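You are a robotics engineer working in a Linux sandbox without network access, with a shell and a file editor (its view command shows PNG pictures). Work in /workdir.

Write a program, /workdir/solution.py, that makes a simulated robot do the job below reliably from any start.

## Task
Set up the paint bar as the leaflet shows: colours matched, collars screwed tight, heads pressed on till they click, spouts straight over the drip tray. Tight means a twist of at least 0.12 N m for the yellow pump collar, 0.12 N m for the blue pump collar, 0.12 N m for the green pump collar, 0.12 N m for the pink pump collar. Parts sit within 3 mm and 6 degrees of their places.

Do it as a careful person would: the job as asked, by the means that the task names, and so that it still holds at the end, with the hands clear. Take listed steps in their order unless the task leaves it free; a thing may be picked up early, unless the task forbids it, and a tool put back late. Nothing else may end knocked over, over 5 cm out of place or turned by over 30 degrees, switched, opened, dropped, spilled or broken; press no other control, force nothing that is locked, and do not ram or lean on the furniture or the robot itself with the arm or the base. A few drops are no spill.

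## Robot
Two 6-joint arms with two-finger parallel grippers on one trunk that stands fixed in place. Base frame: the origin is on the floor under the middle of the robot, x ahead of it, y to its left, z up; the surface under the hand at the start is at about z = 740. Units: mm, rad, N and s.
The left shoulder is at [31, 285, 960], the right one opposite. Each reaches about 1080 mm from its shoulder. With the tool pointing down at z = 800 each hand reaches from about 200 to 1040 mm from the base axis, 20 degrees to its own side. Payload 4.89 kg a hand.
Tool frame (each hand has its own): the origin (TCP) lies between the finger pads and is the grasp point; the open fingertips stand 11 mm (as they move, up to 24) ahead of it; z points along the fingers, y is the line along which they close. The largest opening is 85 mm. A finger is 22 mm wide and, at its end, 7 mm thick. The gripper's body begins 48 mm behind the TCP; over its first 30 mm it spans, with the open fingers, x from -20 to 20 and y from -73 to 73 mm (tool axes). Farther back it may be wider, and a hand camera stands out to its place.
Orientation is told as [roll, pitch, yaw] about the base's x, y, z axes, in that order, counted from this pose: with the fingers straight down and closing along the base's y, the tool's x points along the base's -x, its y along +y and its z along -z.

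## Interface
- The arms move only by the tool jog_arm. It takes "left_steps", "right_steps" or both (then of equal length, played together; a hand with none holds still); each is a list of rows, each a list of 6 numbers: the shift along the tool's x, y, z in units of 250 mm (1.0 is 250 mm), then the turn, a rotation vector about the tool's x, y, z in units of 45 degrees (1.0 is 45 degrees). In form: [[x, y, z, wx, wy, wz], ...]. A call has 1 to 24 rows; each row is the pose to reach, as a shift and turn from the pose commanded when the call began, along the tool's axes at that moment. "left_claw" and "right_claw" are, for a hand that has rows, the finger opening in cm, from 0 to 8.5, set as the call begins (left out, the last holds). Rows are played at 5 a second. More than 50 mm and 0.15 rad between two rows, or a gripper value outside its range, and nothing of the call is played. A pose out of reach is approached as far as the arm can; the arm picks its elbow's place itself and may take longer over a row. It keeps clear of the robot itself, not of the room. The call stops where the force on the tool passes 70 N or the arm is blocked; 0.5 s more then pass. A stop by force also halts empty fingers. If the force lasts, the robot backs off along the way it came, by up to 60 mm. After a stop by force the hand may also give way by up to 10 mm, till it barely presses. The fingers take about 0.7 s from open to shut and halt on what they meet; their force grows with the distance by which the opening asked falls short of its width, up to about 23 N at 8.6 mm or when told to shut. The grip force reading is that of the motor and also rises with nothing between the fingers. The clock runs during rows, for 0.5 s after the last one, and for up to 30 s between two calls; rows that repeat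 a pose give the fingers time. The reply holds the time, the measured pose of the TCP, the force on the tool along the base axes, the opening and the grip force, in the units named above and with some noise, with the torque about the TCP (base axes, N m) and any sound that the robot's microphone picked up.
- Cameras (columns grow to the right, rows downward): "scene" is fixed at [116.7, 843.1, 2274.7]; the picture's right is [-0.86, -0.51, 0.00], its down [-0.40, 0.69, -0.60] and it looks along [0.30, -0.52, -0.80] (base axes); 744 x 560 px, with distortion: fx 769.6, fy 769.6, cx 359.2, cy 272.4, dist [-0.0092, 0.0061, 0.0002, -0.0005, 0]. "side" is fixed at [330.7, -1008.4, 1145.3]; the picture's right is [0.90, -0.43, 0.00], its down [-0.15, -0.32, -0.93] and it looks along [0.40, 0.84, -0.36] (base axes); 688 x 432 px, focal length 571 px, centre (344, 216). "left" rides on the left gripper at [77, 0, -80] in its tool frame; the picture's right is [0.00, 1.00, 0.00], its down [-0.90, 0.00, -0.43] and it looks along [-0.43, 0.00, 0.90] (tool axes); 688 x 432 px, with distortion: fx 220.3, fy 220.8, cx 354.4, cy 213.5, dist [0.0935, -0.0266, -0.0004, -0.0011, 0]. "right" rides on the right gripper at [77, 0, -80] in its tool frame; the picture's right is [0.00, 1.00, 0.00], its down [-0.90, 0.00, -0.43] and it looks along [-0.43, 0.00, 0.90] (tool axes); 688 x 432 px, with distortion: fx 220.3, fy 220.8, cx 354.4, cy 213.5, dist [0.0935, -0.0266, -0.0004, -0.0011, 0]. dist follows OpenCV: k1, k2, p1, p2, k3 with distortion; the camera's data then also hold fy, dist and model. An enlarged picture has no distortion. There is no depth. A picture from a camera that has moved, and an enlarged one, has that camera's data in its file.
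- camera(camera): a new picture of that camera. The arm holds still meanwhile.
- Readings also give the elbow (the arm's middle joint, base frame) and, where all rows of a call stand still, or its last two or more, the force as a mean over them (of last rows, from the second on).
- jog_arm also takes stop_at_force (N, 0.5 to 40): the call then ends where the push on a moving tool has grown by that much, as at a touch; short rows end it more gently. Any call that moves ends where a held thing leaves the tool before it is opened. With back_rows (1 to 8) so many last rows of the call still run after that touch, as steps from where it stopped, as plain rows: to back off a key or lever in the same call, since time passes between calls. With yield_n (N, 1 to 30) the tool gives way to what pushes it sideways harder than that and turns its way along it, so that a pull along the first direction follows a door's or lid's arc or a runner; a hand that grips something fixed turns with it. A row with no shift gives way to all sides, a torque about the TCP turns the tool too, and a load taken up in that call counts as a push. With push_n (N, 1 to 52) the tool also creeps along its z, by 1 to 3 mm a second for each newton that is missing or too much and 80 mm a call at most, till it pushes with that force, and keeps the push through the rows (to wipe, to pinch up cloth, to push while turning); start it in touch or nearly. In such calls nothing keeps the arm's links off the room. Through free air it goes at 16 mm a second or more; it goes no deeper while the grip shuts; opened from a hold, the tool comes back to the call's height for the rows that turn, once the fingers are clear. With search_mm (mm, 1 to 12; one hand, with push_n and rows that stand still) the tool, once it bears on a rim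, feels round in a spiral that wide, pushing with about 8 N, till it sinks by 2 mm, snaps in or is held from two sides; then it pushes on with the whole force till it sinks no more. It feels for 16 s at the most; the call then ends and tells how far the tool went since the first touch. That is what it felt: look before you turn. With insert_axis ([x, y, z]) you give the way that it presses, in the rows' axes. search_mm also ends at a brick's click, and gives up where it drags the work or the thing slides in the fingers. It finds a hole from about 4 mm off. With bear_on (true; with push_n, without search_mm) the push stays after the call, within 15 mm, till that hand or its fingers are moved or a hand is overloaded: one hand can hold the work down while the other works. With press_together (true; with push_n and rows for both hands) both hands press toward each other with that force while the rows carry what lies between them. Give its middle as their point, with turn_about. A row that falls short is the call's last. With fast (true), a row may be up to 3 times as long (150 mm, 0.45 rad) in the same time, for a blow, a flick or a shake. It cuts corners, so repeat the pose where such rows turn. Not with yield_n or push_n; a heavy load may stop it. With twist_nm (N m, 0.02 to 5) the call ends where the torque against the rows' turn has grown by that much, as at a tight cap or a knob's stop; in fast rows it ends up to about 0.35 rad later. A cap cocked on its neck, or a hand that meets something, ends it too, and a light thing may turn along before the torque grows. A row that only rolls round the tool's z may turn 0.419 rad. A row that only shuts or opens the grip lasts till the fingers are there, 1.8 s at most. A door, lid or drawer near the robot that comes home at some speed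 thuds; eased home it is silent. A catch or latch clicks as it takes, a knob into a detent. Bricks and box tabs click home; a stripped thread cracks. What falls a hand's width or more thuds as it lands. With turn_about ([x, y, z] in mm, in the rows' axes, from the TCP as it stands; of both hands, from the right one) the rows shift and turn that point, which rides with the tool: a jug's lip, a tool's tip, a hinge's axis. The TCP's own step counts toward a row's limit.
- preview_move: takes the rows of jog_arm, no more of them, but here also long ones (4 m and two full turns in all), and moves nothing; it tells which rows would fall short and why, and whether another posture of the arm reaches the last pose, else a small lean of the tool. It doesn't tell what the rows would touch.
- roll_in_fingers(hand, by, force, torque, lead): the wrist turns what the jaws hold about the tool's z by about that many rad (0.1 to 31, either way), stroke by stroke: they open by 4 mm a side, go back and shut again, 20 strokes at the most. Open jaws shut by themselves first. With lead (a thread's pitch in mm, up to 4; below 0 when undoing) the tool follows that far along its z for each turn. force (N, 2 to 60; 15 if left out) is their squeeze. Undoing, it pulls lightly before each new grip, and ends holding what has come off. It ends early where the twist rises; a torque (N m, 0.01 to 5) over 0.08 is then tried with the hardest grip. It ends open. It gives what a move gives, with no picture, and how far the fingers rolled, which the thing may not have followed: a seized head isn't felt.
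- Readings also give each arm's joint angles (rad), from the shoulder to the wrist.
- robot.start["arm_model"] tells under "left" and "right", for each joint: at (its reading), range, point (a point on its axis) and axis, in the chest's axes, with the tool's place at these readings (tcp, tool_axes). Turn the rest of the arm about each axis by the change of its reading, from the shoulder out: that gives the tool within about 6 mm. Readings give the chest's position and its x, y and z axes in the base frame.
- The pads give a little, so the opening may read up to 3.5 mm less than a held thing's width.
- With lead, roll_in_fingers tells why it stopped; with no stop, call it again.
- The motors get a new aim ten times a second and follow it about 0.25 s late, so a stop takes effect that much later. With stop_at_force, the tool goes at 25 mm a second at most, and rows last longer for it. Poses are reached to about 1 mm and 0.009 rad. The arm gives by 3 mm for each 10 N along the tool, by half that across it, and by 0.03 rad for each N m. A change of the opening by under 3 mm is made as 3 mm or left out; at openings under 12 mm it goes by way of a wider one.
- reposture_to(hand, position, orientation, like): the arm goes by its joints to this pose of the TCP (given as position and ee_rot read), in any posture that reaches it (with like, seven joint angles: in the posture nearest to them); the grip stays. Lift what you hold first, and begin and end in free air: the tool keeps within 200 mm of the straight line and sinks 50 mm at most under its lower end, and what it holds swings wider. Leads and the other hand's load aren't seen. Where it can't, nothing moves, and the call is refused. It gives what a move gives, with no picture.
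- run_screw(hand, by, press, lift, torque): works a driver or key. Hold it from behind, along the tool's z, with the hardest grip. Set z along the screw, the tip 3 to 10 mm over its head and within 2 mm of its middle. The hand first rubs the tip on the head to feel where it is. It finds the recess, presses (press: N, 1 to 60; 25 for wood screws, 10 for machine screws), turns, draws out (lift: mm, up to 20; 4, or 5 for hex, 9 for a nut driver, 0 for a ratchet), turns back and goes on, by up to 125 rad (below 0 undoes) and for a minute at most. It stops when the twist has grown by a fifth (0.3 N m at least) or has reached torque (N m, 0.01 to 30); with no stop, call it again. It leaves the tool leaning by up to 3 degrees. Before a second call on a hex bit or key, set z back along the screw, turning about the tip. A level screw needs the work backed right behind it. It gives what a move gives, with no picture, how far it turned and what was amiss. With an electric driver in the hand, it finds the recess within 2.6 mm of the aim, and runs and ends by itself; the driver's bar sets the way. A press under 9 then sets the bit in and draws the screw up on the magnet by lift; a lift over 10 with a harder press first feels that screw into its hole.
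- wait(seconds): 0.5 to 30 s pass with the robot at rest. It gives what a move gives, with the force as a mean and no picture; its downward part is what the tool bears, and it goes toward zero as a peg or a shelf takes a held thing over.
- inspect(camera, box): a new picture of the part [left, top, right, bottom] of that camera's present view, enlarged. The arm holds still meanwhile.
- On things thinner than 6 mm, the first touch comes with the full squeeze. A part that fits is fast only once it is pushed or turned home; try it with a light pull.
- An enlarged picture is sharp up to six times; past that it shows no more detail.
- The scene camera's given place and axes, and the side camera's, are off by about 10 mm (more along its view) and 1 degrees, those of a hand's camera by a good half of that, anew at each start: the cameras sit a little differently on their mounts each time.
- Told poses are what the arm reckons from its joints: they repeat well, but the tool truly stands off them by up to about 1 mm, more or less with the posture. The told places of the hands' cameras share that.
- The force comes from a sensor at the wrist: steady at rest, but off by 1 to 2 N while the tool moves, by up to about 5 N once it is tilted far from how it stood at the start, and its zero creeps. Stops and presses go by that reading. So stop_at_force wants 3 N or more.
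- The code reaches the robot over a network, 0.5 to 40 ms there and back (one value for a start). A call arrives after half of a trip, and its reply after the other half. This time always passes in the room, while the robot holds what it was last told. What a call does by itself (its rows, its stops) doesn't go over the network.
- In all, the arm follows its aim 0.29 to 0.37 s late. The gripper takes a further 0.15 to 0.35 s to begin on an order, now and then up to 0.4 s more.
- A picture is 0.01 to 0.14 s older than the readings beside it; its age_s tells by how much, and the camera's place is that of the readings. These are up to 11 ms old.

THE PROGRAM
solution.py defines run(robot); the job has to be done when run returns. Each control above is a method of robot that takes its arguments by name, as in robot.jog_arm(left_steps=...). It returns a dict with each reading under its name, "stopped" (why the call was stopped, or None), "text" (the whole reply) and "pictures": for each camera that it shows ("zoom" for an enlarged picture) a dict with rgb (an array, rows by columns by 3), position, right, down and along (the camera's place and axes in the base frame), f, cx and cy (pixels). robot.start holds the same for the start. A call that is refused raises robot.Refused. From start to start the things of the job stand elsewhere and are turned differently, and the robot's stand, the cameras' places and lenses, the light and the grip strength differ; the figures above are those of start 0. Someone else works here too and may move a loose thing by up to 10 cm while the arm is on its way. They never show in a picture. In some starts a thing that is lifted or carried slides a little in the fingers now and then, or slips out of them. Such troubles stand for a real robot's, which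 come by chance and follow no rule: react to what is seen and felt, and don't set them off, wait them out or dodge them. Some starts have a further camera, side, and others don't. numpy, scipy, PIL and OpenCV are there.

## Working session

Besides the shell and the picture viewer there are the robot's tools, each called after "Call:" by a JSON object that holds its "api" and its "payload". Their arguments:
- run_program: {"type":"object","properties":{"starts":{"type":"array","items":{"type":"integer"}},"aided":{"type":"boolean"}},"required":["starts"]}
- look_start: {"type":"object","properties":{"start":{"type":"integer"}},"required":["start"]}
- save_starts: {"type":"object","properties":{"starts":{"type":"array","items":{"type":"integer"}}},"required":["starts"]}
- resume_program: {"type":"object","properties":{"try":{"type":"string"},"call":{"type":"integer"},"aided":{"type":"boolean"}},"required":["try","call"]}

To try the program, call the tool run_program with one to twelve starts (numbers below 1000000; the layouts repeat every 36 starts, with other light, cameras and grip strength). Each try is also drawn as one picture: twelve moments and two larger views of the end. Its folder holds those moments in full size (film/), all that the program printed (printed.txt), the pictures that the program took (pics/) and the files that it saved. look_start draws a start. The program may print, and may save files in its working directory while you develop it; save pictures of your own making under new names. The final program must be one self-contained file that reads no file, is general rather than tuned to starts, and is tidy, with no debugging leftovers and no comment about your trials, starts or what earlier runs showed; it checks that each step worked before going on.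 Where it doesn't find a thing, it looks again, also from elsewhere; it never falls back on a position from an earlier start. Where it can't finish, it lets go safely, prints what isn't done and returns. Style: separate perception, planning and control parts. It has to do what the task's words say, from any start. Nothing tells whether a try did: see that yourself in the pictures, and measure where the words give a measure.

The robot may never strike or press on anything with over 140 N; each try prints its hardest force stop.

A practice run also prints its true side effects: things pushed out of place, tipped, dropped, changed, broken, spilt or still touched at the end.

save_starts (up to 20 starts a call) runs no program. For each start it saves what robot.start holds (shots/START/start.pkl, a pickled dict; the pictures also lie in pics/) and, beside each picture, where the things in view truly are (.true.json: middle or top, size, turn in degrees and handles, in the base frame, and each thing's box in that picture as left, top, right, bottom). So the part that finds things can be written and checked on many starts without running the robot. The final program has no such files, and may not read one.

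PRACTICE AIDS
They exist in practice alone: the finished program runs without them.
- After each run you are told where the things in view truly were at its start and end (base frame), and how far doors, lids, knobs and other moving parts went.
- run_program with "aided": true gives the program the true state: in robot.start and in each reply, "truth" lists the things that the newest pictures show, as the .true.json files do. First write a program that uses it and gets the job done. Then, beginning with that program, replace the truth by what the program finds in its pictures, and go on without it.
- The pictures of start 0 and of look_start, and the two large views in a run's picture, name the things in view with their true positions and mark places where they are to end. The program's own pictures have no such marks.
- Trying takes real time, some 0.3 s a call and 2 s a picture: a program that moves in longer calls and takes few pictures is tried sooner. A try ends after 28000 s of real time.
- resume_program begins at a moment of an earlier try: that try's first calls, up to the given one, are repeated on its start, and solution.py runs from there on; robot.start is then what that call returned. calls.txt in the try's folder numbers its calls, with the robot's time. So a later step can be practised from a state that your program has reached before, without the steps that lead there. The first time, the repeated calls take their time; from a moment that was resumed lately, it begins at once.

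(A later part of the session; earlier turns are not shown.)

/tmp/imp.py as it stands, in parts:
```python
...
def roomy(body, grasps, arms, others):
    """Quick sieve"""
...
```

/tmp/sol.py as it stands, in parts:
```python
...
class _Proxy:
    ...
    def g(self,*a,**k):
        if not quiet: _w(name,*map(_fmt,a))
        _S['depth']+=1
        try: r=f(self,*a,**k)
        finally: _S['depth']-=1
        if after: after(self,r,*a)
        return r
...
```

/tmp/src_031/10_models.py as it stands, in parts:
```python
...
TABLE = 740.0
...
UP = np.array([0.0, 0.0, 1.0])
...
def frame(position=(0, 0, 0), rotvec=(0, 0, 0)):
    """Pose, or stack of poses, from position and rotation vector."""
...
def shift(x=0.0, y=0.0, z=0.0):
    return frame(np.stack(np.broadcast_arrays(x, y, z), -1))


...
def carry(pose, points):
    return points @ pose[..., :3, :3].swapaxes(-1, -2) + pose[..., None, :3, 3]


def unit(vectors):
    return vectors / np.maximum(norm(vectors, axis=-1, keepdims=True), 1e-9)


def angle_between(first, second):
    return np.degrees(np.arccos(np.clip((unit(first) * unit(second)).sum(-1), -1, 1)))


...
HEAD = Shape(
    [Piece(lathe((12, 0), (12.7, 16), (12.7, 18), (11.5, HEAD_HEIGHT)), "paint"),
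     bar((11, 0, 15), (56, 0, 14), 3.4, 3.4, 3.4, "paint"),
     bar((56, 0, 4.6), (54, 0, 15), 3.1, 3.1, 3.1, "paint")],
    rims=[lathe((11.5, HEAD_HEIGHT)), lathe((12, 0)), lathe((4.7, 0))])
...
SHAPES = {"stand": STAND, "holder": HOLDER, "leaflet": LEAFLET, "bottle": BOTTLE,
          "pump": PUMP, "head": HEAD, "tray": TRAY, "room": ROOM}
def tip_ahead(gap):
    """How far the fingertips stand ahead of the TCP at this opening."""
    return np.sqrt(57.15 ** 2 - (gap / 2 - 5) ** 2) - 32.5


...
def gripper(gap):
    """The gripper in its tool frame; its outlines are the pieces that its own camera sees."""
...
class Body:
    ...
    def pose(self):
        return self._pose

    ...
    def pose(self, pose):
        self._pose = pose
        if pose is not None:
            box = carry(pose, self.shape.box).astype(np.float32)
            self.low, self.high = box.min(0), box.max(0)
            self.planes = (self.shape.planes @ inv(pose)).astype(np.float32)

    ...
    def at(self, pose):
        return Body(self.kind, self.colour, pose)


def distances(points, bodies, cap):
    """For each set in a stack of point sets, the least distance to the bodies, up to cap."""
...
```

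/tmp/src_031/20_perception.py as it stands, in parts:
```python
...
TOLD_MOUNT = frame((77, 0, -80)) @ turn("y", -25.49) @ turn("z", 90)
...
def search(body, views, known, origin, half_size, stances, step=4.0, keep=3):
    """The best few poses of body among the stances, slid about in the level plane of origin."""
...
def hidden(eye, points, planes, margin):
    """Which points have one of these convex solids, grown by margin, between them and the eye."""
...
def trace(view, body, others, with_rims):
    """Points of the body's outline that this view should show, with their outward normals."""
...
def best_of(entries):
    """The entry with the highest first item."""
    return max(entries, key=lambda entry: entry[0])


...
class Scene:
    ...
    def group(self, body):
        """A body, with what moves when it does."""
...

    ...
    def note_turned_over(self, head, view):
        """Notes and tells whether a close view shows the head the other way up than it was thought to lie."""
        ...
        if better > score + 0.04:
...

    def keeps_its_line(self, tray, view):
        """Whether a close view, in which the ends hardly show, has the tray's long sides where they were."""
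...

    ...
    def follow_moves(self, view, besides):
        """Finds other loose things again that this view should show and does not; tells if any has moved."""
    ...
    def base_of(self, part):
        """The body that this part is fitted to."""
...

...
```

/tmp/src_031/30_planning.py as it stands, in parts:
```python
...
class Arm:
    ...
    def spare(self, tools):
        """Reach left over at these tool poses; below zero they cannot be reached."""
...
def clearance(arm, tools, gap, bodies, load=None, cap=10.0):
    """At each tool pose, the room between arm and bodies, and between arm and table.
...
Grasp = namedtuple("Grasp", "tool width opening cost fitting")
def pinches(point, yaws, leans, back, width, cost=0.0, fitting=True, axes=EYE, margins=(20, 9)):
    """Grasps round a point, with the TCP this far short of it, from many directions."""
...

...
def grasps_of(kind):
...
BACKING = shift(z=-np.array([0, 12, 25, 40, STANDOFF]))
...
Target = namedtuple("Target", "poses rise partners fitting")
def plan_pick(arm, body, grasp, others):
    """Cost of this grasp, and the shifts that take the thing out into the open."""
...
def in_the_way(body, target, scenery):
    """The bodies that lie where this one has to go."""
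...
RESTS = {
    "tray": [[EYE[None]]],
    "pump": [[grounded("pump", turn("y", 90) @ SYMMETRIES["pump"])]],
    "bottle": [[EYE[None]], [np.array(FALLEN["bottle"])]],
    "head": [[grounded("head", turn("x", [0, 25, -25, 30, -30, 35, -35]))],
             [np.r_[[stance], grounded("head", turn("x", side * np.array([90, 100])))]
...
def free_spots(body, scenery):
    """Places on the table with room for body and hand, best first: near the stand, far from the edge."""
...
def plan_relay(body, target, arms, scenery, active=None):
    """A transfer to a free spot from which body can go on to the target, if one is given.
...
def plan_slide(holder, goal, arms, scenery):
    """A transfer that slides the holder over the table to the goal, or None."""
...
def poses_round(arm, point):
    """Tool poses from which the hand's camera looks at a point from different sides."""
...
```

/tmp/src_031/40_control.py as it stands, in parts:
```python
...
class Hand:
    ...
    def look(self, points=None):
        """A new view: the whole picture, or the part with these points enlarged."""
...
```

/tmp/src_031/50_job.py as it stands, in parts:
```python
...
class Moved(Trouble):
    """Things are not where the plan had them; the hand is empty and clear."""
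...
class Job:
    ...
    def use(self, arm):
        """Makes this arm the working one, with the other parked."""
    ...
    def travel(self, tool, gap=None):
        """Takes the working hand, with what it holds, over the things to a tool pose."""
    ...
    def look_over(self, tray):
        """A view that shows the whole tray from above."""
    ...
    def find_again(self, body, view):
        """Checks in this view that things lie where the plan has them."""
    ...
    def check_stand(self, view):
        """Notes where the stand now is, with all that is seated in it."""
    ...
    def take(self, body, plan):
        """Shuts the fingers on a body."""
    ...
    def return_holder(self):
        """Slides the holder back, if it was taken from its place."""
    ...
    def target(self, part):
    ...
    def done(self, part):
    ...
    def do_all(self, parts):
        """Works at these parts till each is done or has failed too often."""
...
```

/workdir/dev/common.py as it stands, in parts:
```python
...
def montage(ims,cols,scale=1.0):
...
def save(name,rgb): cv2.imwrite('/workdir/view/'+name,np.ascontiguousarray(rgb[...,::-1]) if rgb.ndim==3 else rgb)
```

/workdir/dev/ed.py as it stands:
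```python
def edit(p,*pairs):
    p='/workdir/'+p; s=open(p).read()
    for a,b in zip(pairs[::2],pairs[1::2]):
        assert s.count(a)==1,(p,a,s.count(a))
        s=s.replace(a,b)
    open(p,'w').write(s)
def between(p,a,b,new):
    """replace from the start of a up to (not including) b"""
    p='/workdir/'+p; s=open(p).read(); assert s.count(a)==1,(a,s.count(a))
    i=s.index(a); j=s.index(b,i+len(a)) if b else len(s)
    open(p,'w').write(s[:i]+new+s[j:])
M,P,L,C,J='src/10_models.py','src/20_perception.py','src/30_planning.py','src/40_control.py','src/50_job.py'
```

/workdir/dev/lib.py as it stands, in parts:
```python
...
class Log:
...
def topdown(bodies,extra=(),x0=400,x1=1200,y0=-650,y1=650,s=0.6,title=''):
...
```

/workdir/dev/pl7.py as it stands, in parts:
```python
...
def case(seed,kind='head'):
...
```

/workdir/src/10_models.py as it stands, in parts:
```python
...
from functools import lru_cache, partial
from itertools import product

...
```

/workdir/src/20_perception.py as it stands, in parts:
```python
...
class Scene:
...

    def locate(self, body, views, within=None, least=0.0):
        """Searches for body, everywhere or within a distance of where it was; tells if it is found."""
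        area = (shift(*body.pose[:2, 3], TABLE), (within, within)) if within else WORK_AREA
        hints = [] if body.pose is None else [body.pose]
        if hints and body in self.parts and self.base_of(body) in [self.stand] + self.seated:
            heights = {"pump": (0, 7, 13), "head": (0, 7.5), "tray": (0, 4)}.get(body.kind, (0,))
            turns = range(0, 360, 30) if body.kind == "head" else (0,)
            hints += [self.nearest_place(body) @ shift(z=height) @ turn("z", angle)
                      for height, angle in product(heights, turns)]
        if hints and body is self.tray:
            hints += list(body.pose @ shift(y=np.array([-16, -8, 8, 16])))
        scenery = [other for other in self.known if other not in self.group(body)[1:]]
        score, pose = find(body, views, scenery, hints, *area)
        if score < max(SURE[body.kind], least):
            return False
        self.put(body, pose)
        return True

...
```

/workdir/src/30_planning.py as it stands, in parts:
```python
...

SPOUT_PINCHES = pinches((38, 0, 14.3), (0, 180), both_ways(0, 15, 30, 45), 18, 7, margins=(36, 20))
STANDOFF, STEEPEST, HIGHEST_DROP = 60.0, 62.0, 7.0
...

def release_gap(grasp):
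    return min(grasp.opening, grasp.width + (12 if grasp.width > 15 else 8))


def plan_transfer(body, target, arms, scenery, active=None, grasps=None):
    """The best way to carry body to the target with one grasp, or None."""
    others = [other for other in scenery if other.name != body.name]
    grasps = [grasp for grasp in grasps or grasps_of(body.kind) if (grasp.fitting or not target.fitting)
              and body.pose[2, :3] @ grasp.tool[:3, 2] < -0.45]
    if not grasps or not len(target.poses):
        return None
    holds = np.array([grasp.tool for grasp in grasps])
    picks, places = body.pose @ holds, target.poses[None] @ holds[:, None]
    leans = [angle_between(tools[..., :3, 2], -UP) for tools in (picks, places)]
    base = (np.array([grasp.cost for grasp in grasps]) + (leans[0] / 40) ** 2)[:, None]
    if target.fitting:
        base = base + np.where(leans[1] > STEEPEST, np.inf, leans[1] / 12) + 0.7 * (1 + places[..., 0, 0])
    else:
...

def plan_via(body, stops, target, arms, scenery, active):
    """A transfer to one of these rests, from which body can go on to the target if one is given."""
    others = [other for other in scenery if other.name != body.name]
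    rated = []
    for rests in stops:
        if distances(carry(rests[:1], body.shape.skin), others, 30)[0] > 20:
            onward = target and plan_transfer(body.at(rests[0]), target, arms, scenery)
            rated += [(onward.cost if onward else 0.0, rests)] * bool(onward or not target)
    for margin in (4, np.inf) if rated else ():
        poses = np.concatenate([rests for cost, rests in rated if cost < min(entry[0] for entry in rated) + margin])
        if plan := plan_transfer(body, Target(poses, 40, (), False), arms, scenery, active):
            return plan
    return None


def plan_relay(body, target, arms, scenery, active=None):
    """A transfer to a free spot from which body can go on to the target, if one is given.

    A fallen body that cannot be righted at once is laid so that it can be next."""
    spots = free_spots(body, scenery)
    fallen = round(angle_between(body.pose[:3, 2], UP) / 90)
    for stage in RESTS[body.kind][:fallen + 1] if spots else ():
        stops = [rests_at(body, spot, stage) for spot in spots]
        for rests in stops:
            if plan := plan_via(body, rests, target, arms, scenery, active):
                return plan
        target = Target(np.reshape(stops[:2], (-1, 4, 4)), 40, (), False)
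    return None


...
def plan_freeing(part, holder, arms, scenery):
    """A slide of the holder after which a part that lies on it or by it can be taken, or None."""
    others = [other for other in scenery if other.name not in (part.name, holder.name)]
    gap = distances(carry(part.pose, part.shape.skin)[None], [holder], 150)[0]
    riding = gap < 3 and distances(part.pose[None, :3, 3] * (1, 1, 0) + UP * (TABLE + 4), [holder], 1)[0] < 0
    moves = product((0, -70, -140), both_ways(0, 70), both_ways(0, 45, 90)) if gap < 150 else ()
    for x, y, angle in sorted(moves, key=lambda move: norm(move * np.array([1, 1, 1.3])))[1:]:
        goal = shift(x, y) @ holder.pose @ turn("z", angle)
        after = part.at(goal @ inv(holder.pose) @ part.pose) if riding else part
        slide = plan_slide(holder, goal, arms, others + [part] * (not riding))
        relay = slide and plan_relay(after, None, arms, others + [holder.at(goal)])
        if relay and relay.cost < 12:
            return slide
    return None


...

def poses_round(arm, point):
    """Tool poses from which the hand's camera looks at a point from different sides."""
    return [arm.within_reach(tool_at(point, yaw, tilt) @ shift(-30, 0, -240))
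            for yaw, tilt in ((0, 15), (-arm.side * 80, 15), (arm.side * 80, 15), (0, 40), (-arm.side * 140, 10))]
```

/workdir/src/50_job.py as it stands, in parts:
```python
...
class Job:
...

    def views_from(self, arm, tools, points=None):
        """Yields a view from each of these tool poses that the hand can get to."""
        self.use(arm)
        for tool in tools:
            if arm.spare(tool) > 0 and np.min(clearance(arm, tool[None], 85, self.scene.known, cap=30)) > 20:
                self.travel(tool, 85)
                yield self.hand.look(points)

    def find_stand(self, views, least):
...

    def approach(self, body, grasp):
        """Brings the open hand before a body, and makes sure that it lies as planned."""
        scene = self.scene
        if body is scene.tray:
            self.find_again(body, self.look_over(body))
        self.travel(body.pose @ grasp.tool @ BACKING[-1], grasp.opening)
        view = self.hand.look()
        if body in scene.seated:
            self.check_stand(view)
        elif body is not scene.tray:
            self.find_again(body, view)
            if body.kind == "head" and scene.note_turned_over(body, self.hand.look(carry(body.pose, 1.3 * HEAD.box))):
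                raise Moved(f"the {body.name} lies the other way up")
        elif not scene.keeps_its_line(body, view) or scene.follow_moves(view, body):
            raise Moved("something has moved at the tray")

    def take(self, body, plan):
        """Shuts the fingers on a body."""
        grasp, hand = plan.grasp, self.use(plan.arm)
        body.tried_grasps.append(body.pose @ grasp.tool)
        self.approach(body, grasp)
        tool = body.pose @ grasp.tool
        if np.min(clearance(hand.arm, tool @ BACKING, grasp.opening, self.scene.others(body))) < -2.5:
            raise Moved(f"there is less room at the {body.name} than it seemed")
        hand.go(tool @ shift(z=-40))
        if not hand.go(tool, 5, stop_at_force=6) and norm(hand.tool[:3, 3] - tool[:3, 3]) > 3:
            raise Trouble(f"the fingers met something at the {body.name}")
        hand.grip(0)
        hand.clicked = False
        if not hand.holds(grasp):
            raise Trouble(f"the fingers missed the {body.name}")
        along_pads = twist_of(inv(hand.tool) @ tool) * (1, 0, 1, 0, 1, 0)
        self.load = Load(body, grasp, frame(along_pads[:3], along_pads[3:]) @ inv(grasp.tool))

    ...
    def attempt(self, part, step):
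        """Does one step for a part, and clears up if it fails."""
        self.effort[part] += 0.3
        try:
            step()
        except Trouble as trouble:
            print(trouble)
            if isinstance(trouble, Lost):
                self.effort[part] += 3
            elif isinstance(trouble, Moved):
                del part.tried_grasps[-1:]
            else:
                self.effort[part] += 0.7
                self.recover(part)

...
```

```bash
cd /workdir && cat > /tmp/e.py <<'E'
exec(open('dev/ed.py').read())
edit(M,"from itertools import product","from itertools import islice, product")
edit(L,'''SPOUT_PINCHES = pinches(''','''def pinch_at(tips, points):
    """The grasp that the pads get on these points with their tips at this pose, if they bear squarely."""
    local = carry(inv(tips), points)
    inset = np.minimum(11 - np.abs(local[:, 0]), -local[:, 2])
    between, firm = local[inset > -2], local[(inset > 2.4) & (local[:, 2] > -30)]
    low, high = (firm[:, 1].min(), firm[:, 1].max()) if len(firm) else (0, 0)
    width = high - low
    if not 5 < width < 73 or np.ptp(between[:, 1]) > width + 1.5:
        return None
    first, second = firm[firm[:, 1] < low + 1], firm[firm[:, 1] > high - 1]
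    if norm(first[:, None, ::2] - second[:, ::2], axis=-1).min() > 2 + 0.15 * width:
        return None
    depth = -max(first[:, 2].min(), second[:, 2].min())
    tool = tips @ shift(0, (low + high) / 2, -tip_ahead(width))
    return Grasp(tool, width, width + 7, 12 + max(7 - depth, 0), False)


@lru_cache(maxsize=None)
def odd_grasps_of(kind, count=40000):
    """Pinches from all directions, for a thing that lies where the usual grasps have no room."""
    shape, chance = SHAPES[kind], np.random.default_rng(0)
    points = np.concatenate([shape.skin] + [piece.corners[::3] for piece in shape.solids])
    closing = unit(chance.choice(shape.planes.reshape(-1, 4)[:, :3], count) + chance.normal(0, 0.08, (count, 3)))
    pointing = unit(np.cross(closing, chance.normal(size=(count, 3))))
    tips = frame(chance.choice(shape.skin, count))
    tips[:, :3, :3] = np.stack([np.cross(closing, pointing), closing, pointing], -1)
    tips = tips @ frame(chance.uniform((-8, 0, 2.5), (8, 0, 14), (count, 3)))
    return sorted(filter(None, (pinch_at(pose, points) for pose in tips)), key=lambda grasp: grasp.cost)


SPOUT_PINCHES = pinches(''',
'''def release_gap(grasp):''','''def roomy(body, grasps, arms, others):
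    """Those of the grasps that are within reach and at which the open fingers have room."""
    tools = body.pose @ np.array([grasp.tool for grasp in grasps])
    openings = np.array([round(grasp.opening) for grasp in grasps])
    fine = (tools[:, 2, 2] < -0.3) & np.any([arm.spare(tools) > 0 for arm in arms], 0)
    for opening in set(openings[fine]):
        chosen = fine & (openings == opening)
        points = carry(tools[chosen], gripper(opening).skin)
        fine[chosen] = np.minimum(distances(points, others + [body], 2), points[..., 2].min(1) - TABLE) >= 0.8
    return [grasp for grasp, kept in zip(grasps, fine) if kept]


def workable(body, arms, scenery, enough=8):
    """Grasps with which body may be taken out from where it lies; odd ones if too few others do it."""
    others = [other for other in scenery if other.name != body.name]

    def first(grasps, count):
        return list(islice((grasp for grasp in grasps
                            if any(plan_pick(arm, body, grasp, others)[0] < np.inf for arm in arms)), count))

    usual = roomy(body, grasps_of(body.kind), arms, others)
    found = first(usual, enough)
    if len(found) == enough:
        return usual
    return found + (first(roomy(body, odd_grasps_of(body.kind), arms, others)[:400], 40) if body.colour else [])


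def release_gap(grasp):''',
'''    grasps = [grasp for grasp in grasps or grasps_of(body.kind) if (grasp.fitting or not target.fitting)
              and body.pose[2, :3] @ grasp.tool[:3, 2] < -0.45]
''','''    grasps = [grasp for grasp in grasps or grasps_of(body.kind) if (grasp.fitting or not target.fitting)
              and body.pose[2, :3] @ grasp.tool[:3, 2] < (-0.3 if grasps else -0.45)]
''',
'''def plan_via(body, stops, target, arms, scenery, active):''','''def plan_via(body, grasps, stops, target, arms, scenery, active):''',
'''Target(poses, 40, (), False), arms, scenery, active):''','''Target(poses, 40, (), False), arms, scenery, active, grasps):''',
'''    spots = free_spots(body, scenery)
    fallen = round(angle_between(body.pose[:3, 2], UP) / 90)
    for stage in RESTS[body.kind][:fallen + 1] if spots else ():''','''    spots, grasps = free_spots(body, scenery), workable(body, arms, scenery)
    fallen = round(angle_between(body.pose[:3, 2], UP) / 90)
    for stage in RESTS[body.kind][:fallen + 1] if spots and grasps else ():''',
'''plan_via(body, rests, target,''','''plan_via(body, grasps, rests, target,''',
'''    for x, y, angle in sorted(moves, key=lambda move: norm(move * np.array([1, 1, 1.3])))[1:]:
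''','''    best = (0, None)
    for x, y, angle in sorted(moves, key=lambda move: norm(move * np.array([1, 1, 1.3])))[1:]:
''',
'''        slide = plan_slide(holder, goal, arms, others + [part] * (not riding))
        relay = slide and plan_relay(after, None, arms, others + [holder.at(goal)])
        if relay and relay.cost < 12:
            return slide
    return None
''','''        if slide := plan_slide(holder, goal, arms, others + [part] * (not riding)):
            ease = sum(grasp.cost < 8 or 0.1 for grasp in workable(after, arms, others + [holder.at(goal)]))
            best = best_of([best, (ease, slide)])
            if ease >= 8:
                break
    return best[1]
''')
E
python /tmp/e.py; cat > /tmp/t.py <<'E'
exec(open('/workdir/dev/pl7.py').read().split("if __name__")[0])
_pr=print
def print(*a): OUT.append('!'+str(a[0]))
kind=sys.argv[1]
seeds=[int(a) for a in sys.argv[2:]] or [int(l.split()[0]) for l in open('/tmp/%s.txt'%kind[0]) if not l.startswith('bad')]
for seed in seeds:
    OUT=[]; j,h,d=case(seed,kind); t=time.time()
    j.do_all([h]); j.return_holder()
    _pr(seed,d,'%.0fs'%(time.time()-t),'OK' if j.done(h) else 'FAIL','; '.join(OUT)[:400],'HOLDER'*(j.holder_home is not None),flush=True)
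E
(timeout 560 python /tmp/t.py head > /tmp/1.txt 2>&1 & (timeout 500 python /tmp/t.py pump > /tmp/2.txt 2>&1; timeout 60 python /tmp/t.py bottle >> /tmp/2.txt 2>&1); wait); cat /tmp/1.txt /tmp/2.txt
```

```text
3 1 z0 up0 pink head:1 at [ 828. -289.] stand [  19. -299.] 5s OK relay pink head r w24/42 0>0 c3 t0; relay yellow head r w7/19 9>55 c11 t35 
14 0 z0 up4 holder:1 at [ 899. -341.] stand [ 140. -251.] 1s FAIL  
15 1 z0 up0 stand:1 at [ 950. -145.] stand [  91. -105.] 15s FAIL  
33 3 z0 up0 holder:0 at [ 930. -237.] stand [  71. -197.] 46s OK relay blue head r w26/33 6>6 c20 t180; relay blue head r w71/82 35>55 c5 t90; relay blue head r w7/19 3>55 c12 t35 
48 2 z0 up0 yellow head:0 at [ 772. -258.] stand [ -37. -318.] 3s OK relay yellow head r w24/42 0>0 c2 t0; relay blue head r w7/19 9>55 c12 t35 
102 2 z8 up0 holder:0 at [ 801. -295.] stand [  92. -255.] 18s FAIL  
121 3 z0 up0 stand:0 at [742. 103.] stand [83. -7.] 11s OK relay green head l w6/13 36>60 c24 t100; relay green head l w7/19 3>55 c12 t35 
123 0 z0 up0 stand:0 at [ 792. -213.] stand [  83. -173.] 1s OK relay green head r w26/33 21>21 c14 t0 
124 2 z8 up0 holder:0 at [ 957. -325.] stand [  98. -285.] 7s OK slide holder r w48/68 0>0 c0[  0.   -70.     1.57]; relay pink head r w7/19 18>55 c17 t35; slide holder r w48/68 0>0 c0[ 0.   70.   -1.57] 
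125 2 z0 up0 holder:1 at [ 887. -310.] stand [ 178. -320.] 1s OK relay pink head r w25/32 9>52 c25 t35 
130 3 z0 up0 stand:1 at [ 795. -136.] stand [ 86. -46.] 47s OK relay blue head r w24/31 15>15 c21 t180; relay blue head r w71/82 35>55 c5 t90; relay blue head r w7/19 3>55 c12 t35 
132 0 z36 up0 stand:0 at [709.  90.] stand [ 0. 80.] 2s OK relay yellow head l w24/31 22>22 c16 t0 
134 3 z8 up36 holder:0 at [ 759. -255.] stand [ 100. -315.] 12s OK relay pink head r w24/31 57>48 c28 t100; relay pink head l w7/19 3>55 c13 t35 
151 2 z8 up28 holder:0 at [ 797. -354.] stand [  88. -264.] 23s FAIL  
159 1 z0 up12 holder:3 at [1005. -427.] stand [ 146. -387.] 5s OK slide holder r w48/68 0>0 c0[ 0.   70.   -1.57]; relay pink head r w7/19 7>55 c12 t35; slide holder r w48/68 0>0 c0[  0.   -70.     1.57] 
166 0 z0 up32 stand:2 at [964. -49.] stand [105.  -9.] 1s OK relay green head r w26/33 17>49 c22 t0 
179 1 z8 up0 holder:0 at [ 844. -251.] stand [  85. -261.] 1s OK relay pink head r w13/20 25>61 c31 t35 
188 3 z36 up0 stand:0 at [756. -37.] stand [47.  3.] 11s OK relay yellow head l w7/14 55>58 c26 t100; relay yellow head l w7/19 3>55 c12 t35 
190 2 z10.9 up8 tray:0 at [ 721. -148.] stand [ -38. -108.] 2s OK relay green head r w14/21 6>49 c27 t35 
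194 1 z8 up0 holder:0 at [ 957. -338.] stand [  98. -298.] 10s OK relay pink head r w21/28 57>57 c31 t93; relay pink head r w7/19 3>55 c12 t35 
203 0 z8 up0 holder:0 at [ 770. -222.] stand [ 111. -282.] 21s OK slide holder r w48/68 0>0 c0[-140.     70.      1.57]; relay pink head r w71/82 32>32 c13 t0; slide holder r w48/68 0>0 c0[140.   -70.    -1.57] 
212 1 z10.9 up0 tray:0 at [ 670. -148.] stand [ -39. -108.] 12s OK relay green head l w71/78 7>7 c21 t90; relay green head l w7/19 3>55 c12 t35 
215 3 z8 up0 holder:0 at [ 972. -303.] stand [ 113. -263.] 21s OK slide holder r w48/68 0>0 c0[-140.     70.     -1.57]; relay pink head r w7/15 33>52 c20 t100; relay pink head r w7/19 3>55 c12 t35; slide holder r w48/68 0>0 c0[140.   -70.     1.57] 
216 0 z8 up0 holder:0 at [ 868. -361.] stand [ 109. -371.] 8s OK slide holder r w48/68 0>0 c0[ 0.   70.   -0.79]; relay pink head r w24/42 60>60 c8 t0; slide holder r w48/68 0>0 c0[  0.   -70.     0.79] 
231 0 z0 up0 leaflet:1 at [809. -31.] stand [200.   9.] 2s OK relay green head l w27/34 16>16 c14 t0 
234 1 z8 up0 holder:0 at [ 845. -276.] stand [ 136. -286.] 46s OK slide holder r w48/68 0>0 c0[-140.      0.     -0.79]; relay pink head r w20/34 31>31 c15 t93; relay pink head r w7/19 3>55 c12 t35; slide holder r w48/68 0>0 c0[140.    -0.     0.79] 
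244 2 z10.9 up28 stand:0 at [715.  79.] stand [-44.  69.] 2s OK relay yellow head r w21/28 7>45 c25 t35 
248 0 z0 up0 stand:1 at [ 736. -126.] stand [  27. -186.] 2s OK relay green head r w26/33 10>10 c14 t0 
249 0 z8 up0 holder:0 at [ 927. -198.] stand [ 118. -308.] 28s OK slide holder r w48/68 0>0 c0[-140.     70.     -1.57]; relay pink head r w24/42 60>54 c11 t25; slide holder r w48/68 0>0 c0[140.   -70.     1.57] 
269 0 z8 up0 holder:0 at [ 957. -391.] stand [  98. -351.] 4s OK slide holder r w48/68 0>0 c0[0.   0.   0.79]; relay blue head r w25/32 60>60 c23 t0; slide holder r w48/68 0>0 c0[ 0.    0.   -0.79] 
270 3 z8 up0 holder:0 at [ 871. -172.] stand [ 112. -282.] 16s OK slide holder r w48/68 0>0 c0[-70.     0.    -1.57]; relay blue head r w7/15 30>50 c17 t100; relay blue head r w7/19 3>55 c12 t35; slide holder r w48/68 0>0 c0[70.    0.    1.57] 
294 1 z0 up44 stand:0 at [917.  35.] stand [108. -25.] 1s OK relay green head l w25/32 10>51 c30 t35 
298 1 z8 up0 holder:0 at [ 776. -332.] stand [ 117. -342.] 11s OK relay green head r w22/29 30>30 c21 t93; relay green head l w7/19 3>55 c13 t35 
1 0 z0 up28 pink pump:1 at [ 649. -248.] stand [ -10. -258.] 12s OK relay pink pump r w9/23 2>0 c5; relay green pump l w33/50 13>15 c2 
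3 0 z0 up0 holder:3 at [ 976. -311.] stand [ 167. -321.] 5s OK slide holder r w48/68 0>0 c0[  0. -70.   0.]; relay yellow pump r w9/23 30>0 c8; slide holder r w48/68 0>0 c0[-0. 70.  0.] 
11 0 z8 up0 holder:0 at [ 974. -309.] stand [ 165. -369.] 3s OK relay yellow pump r w6/13 49>27 c21 
16 0 z8 up0 holder:0 at [ 893. -379.] stand [  84. -389.] 3s OK relay green pump r w21/28 56>4 c21 
43 0 z8 up0 holder:0 at [ 852. -223.] stand [ 143. -283.] 5s OK relay green pump l w6/13 33>22 c17 
66 0 z0 up0 leaflet:1 at [1003. -168.] stand [ 144. -128.] 2s OK relay pink pump r w34/41 23>22 c16 
77 0 z8 up0 holder:0 at [ 764. -450.] stand [ 105. -410.] 6s OK relay pink pump r w6/13 21>21 c17 
117 0 z0 up0 blue pump:0 at [ 846. -185.] stand [  37. -245.] 6s OK relay blue pump r w6/20 0>0 c7 
118 0 z8 up0 holder:0 at [ 844. -322.] stand [  85. -332.] 21s FAIL  
124 0 z8 up0 holder:0 at [ 943. -353.] stand [  84. -313.] 3s OK relay pink pump r w9/16 47>20 c23 
135 0 z0 up16 pink pump:0 at [ 571. -274.] stand [ -88. -284.] 27s OK relay pink head l w24/42 0>0 c2 t0; relay BRUSH green pump r w33/50 41>25 c3 
136 0 z8 up0 holder:0 at [ 829. -270.] stand [  70. -280.] 4s OK relay yellow pump r w9/16 45>25 c18 
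137 0 z0 up20 holder:0 at [ 677. -233.] stand [  18. -243.] 8s OK relay pink pump l w33/40 34>14 c16 
142 0 z8 up0 holder:0 at [ 791. -360.] stand [  82. -320.] 4s OK relay yellow pump r w20/27 27>4 c20 
143 0 z0 up0 stand:0 at [ 950. -107.] stand [ 91. -67.] 4s FAIL relay pink pump r w6/20 23>15 c6 
19 1 z36 up0 stand:0 at [776.  -1.] stand [17. 39.] 3s OK relay blue bottle r w24/31 52>71 c18 
41 2 z0 up0 yellow pump:9 at [818.  68.] stand [109. -42.] 1s OK relay pink bottle r w47/54 28>65 c19 
112 1 z0 up0 tray:4 at [830. 143.] stand [ 71. 233.] 1s OK relay yellow bottle r w46/53 49>42 c17 
```

```bash
cd /workdir && cat > /tmp/t2.py <<'E'
exec(open('/workdir/dev/pl7.py').read().split("if __name__")[0])
ims=[]
for kind,seed in (('head',14),('head',15),('head',102),('head',151),('pump',118),('pump',143)):
    j,h,d=case(seed,kind); sc=j.scene
    W=workable(h,j.arms,sc.known); print(kind,seed,d,len(W),[(round(g.width),round(g.cost),round(angle_between((h.pose@g.tool)[:3,2],-UP))) for g in W[:8]])
    print('  blockers',[b.name for b in in_the_way(h,j.target(h),sc.known)], 'spots',free_spots(h,sc.known), 'base done',j.done(sc.base_of(h)))
    ims.append(topdown(sc.known,title=f'{kind} {seed} {h.colour}'))
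save('a1.png',montage(ims,2))
E
python /tmp/t2.py
```

```text
head 14 0 z0 up4 holder:1 at [ 899. -341.] stand [ 140. -251.] 0 []
  blockers [] spots [array([ 560., -100.,  740.]), array([580.,  20., 740.]), array([ 560., -220.,  740.]), array([460., -40., 740.])] base done True
head 15 1 z0 up0 stand:1 at [ 950. -145.] stand [  91. -105.] 0 []
  blockers [] spots [array([620., -40., 740.]), array([500., -40., 740.]), array([ 620., -160.,  740.]), array([540.,  80., 740.])] base done True
head 102 2 z8 up0 holder:0 at [ 801. -295.] stand [  92. -255.] 0 []
  blockers [] spots [array([520.,  60., 740.]), array([ 520., -220.,  740.]), array([540., 180., 740.]), array([440., -20., 740.])] base done True
head 151 2 z8 up28 holder:0 at [ 797. -354.] stand [  88. -264.] 0 []
  blockers [] spots [array([520., -80., 740.]), array([ 520., -200.,  740.]), array([520.,  40., 740.]), array([ 540., -320.,  740.])] base done True
pump 118 0 z8 up0 holder:0 at [ 844. -322.] stand [  85. -332.] 0 []
  blockers [] spots [array([560.,  20., 740.]), array([580., 140., 740.]), array([460., -40., 740.]), array([600., 260., 740.])] base done True
pump 143 0 z0 up0 stand:0 at [ 950. -107.] stand [ 91. -67.] 0 []
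  blockers [] spots [array([620., -40., 740.]), array([500., -40., 740.]), array([ 560., -140.,  740.]), array([540.,  80., 740.])] base done True
```

View /workdir/view/a1.png

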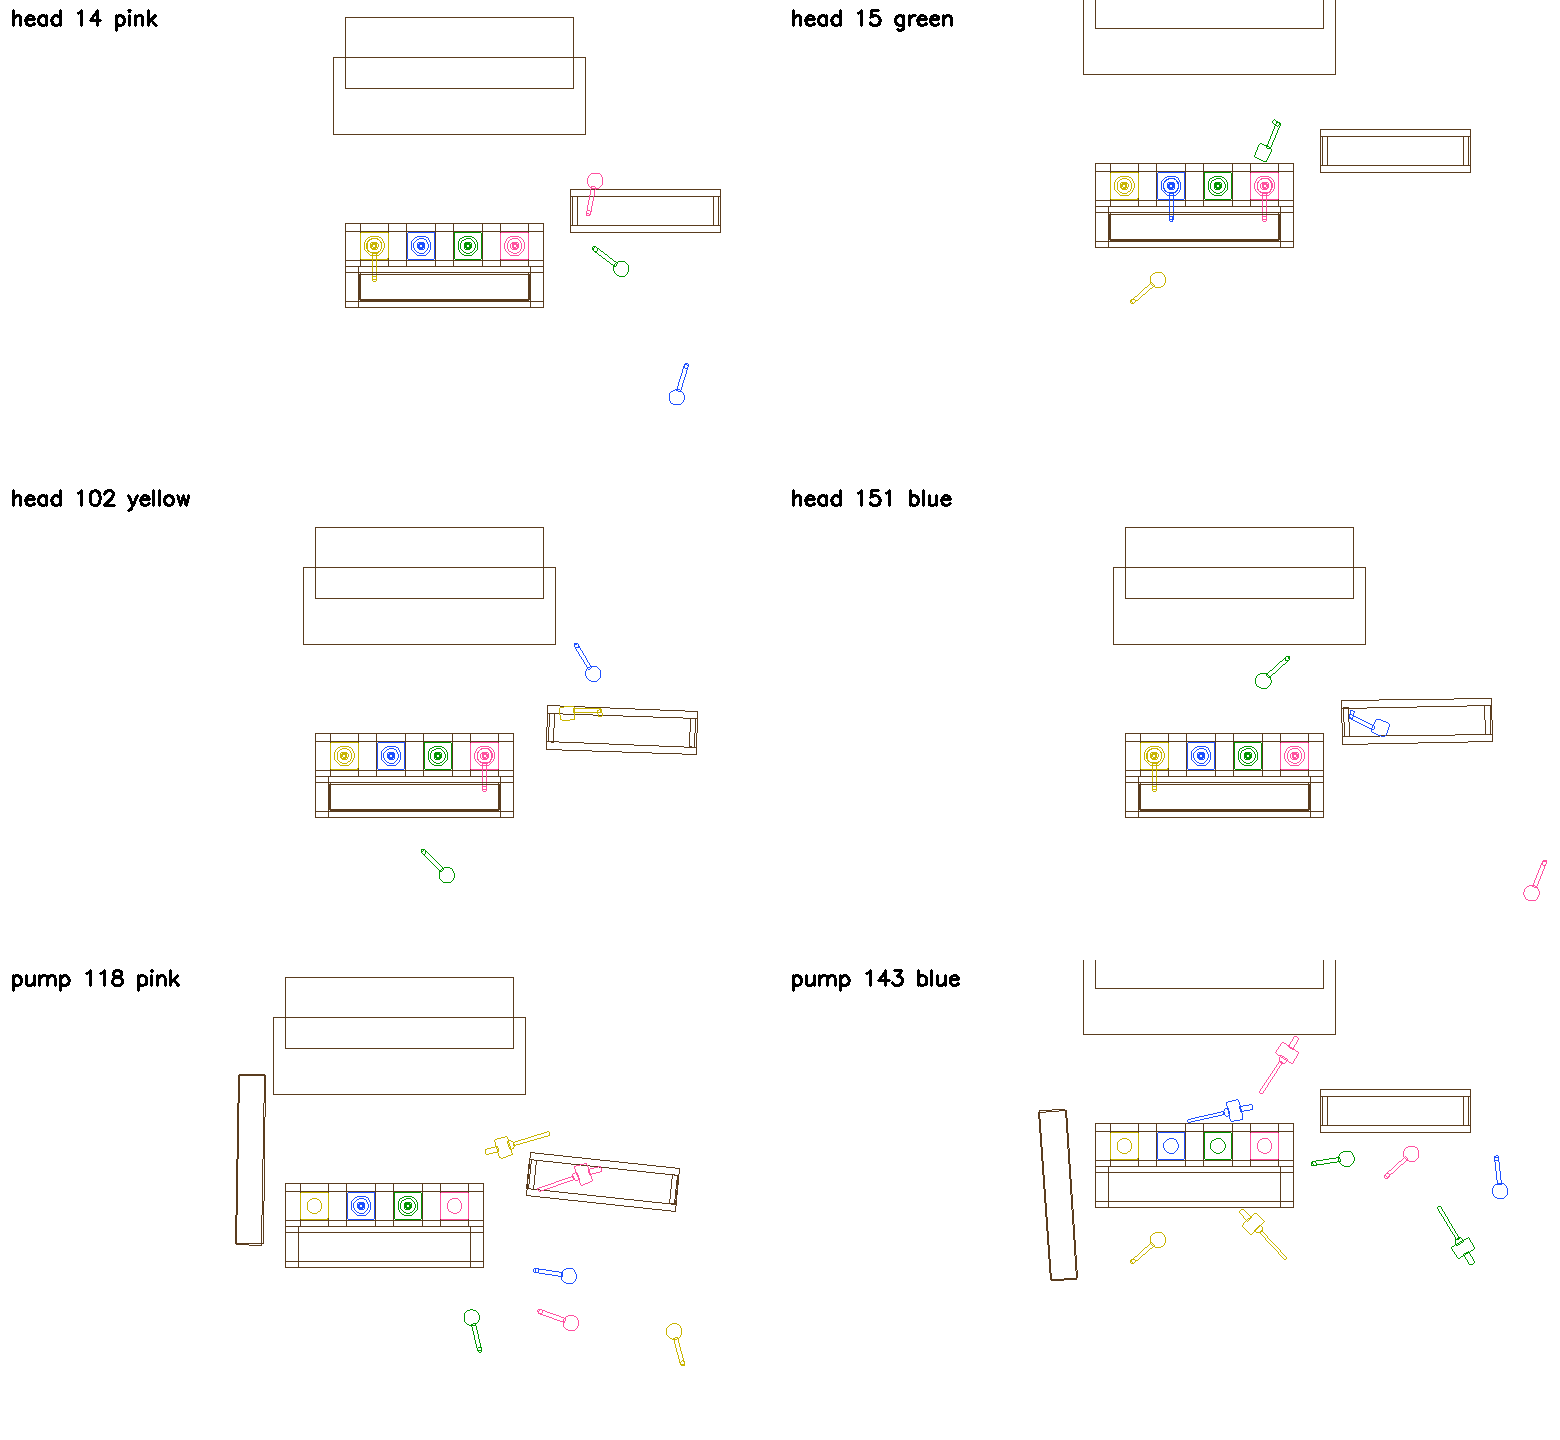

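```bash
cd /workdir && cat > /tmp/e.py <<'E'
exec(open('dev/ed.py').read())
edit(L,'count=40000','count=60000')
edit(P,'''    def locate(self, body, views, within=None, least=0.0):''','''    def showing(self, body, tool):
        """The share of body that no other thing hides from the camera of a hand at this tool pose."""
        eye, points = (tool @ TOLD_MOUNT)[:3, 3], carry(body.pose, body.shape.skin[::3])
        return 1 - hidden(eye, points, np.concatenate([other.planes for other in self.others(body)]), -1).mean()

    def locate(self, body, views, within=None, least=0.0):''')
between(J,'    def approach(self, body, grasp):','    def take(self, body, plan):','''    def check_lie(self, body):
        """Checks from where the hand is that a loose body lies as planned."""
        self.find_again(body, self.hand.look())
        if body.kind == "head" and self.scene.note_turned_over(body, self.hand.look(carry(body.pose, 1.3 * HEAD.box))):
            raise Moved(f"the {body.name} lies the other way up")

    def approach(self, body, grasp):
        """Brings the open hand before a body, and makes sure that it lies as planned."""
        scene, before = self.scene, grasp.tool @ BACKING[-1]
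        screened = body not in scene.seated and scene.showing(body, body.pose @ before) < 0.5
        if body is scene.tray:
            self.find_again(body, self.look_over(body))
        elif screened:
            tools = self.open_poses(self.active, poses_round(self.active, body.pose[:3, 3], 170))
            self.travel(max(tools + [body.pose @ before], key=partial(scene.showing, body)), grasp.opening)
            self.check_lie(body)
        self.travel(body.pose @ before, grasp.opening)
        if body in scene.seated:
            self.check_stand(self.hand.look())
        elif body is scene.tray:
            view = self.hand.look()
            if not scene.keeps_its_line(body, view) or scene.follow_moves(view, body):
                raise Moved("something has moved at the tray")
        elif not screened:
            self.check_lie(body)

''')
edit(J,'''    def views_from(self, arm, tools, points=None):
        """Yields a view from each of these tool poses that the hand can get to."""
        self.use(arm)
        for tool in tools:
            if arm.spare(tool) > 0 and np.min(clearance(arm, tool[None], 85, self.scene.known, cap=30)) > 20:
                self.travel(tool, 85)
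                yield self.hand.look(points)
''','''    def open_poses(self, arm, tools):
        """Those of the tool poses that the arm reaches, well clear of everything."""
        return [tool for tool in tools if arm.spare(tool) > 0
                and np.min(clearance(arm, tool[None], 85, self.scene.known, cap=30)) > 20]

    def views_from(self, arm, tools, points=None):
        """Yields a view from each of these tool poses that the hand can get to."""
        self.use(arm)
        for tool in self.open_poses(arm, tools):
            self.travel(tool, 85)
            yield self.hand.look(points)
''','''            elif isinstance(trouble, Moved):
                del part.tried_grasps[-1:]
''','''            elif isinstance(trouble, Moved):
                if part not in self.missing:
                    del part.tried_grasps[-1:]
''')
edit(L,'def poses_round(arm, point):','def poses_round(arm, point, distance=240):','shift(-30, 0, -240))','shift(-30, 0, -distance))')
E
python /tmp/e.py; cat > /tmp/t.py <<'E'
exec(open('/workdir/dev/lib.py').read())
# share showing at past approaches, against the confirm score
import re
for run in sorted(glob.glob('/workdir/runs/03[01]_*')+glob.glob('/workdir/runs/027_*')):
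    run=run.split('/')[-1]
    try: G=Log(run)
    except Exception: continue
    L=open(f'/workdir/runs/{run}/trace.txt').read().split('\n'); cur=None
    for k,l in enumerate(L):
        m=re.search(r' pick (\w+ \w+) <',l)
        if m: cur=m.group(1)
        m=re.search(r'view (\d+) zoom 1.0',l)
        if m and cur:
            i=int(m.group(1)); sc=G.scene(i)
            if cur in sc.by and sc.by[cur].pose is not None:
                s=sc.showing(sc.by[cur],G.L[i]['tool']); q=re.search(r'confirm %s (\S+) q=(\S+)'%cur,L[k+1])
                if q and (s<.9 or float(q.group(1))<.55): print(run,G.L[i]['n'],cur,'%.2f'%s,q.groups())
            cur=None
E
python /tmp/t.py | awk '{k=$1" "$3" "$4" "$5; if(!(k in s)){s[k]=1;print}}'
```

```text
027_start144 445 yellow head 1.00 ('0.00', '0.15')
027_start146 475 pink head 1.00 ('0.00', '0.06')
027_start150 250 blue pump 1.00 ('0.54', '0.54')
031_start1003 554 pink head 0.05 ('0.00', '0.00')
031_start1003 560 pink head 0.09 ('0.00', '0.00')
031_start1003 572 pink head 0.08 ('0.00', '0.00')
031_start1006 188 blue pump 1.00 ('0.00', '0.34')
031_start1022 224 pink pump 1.00 ('0.00', '0.05')
031_start1028 421 blue head 1.00 ('0.00', '0.10')
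031_start1037 255 green pump 1.00 ('0.48', '0.48')
031_start1037 302 yellow pump 0.78 ('0.87', '0.87')
031_start1037 314 yellow pump 1.00 ('0.00', '0.18')
031_start1037 480 yellow head 0.90 ('0.00', '0.19')
031_start1037 482 yellow head 1.00 ('0.00', '0.28')
031_start1039 490 pink head 0.09 ('0.00', '0.00')
031_start1041 110 blue pump 1.00 ('0.00', '0.27')
031_start1075 558 pink head 0.09 ('0.64', '0.64')
```

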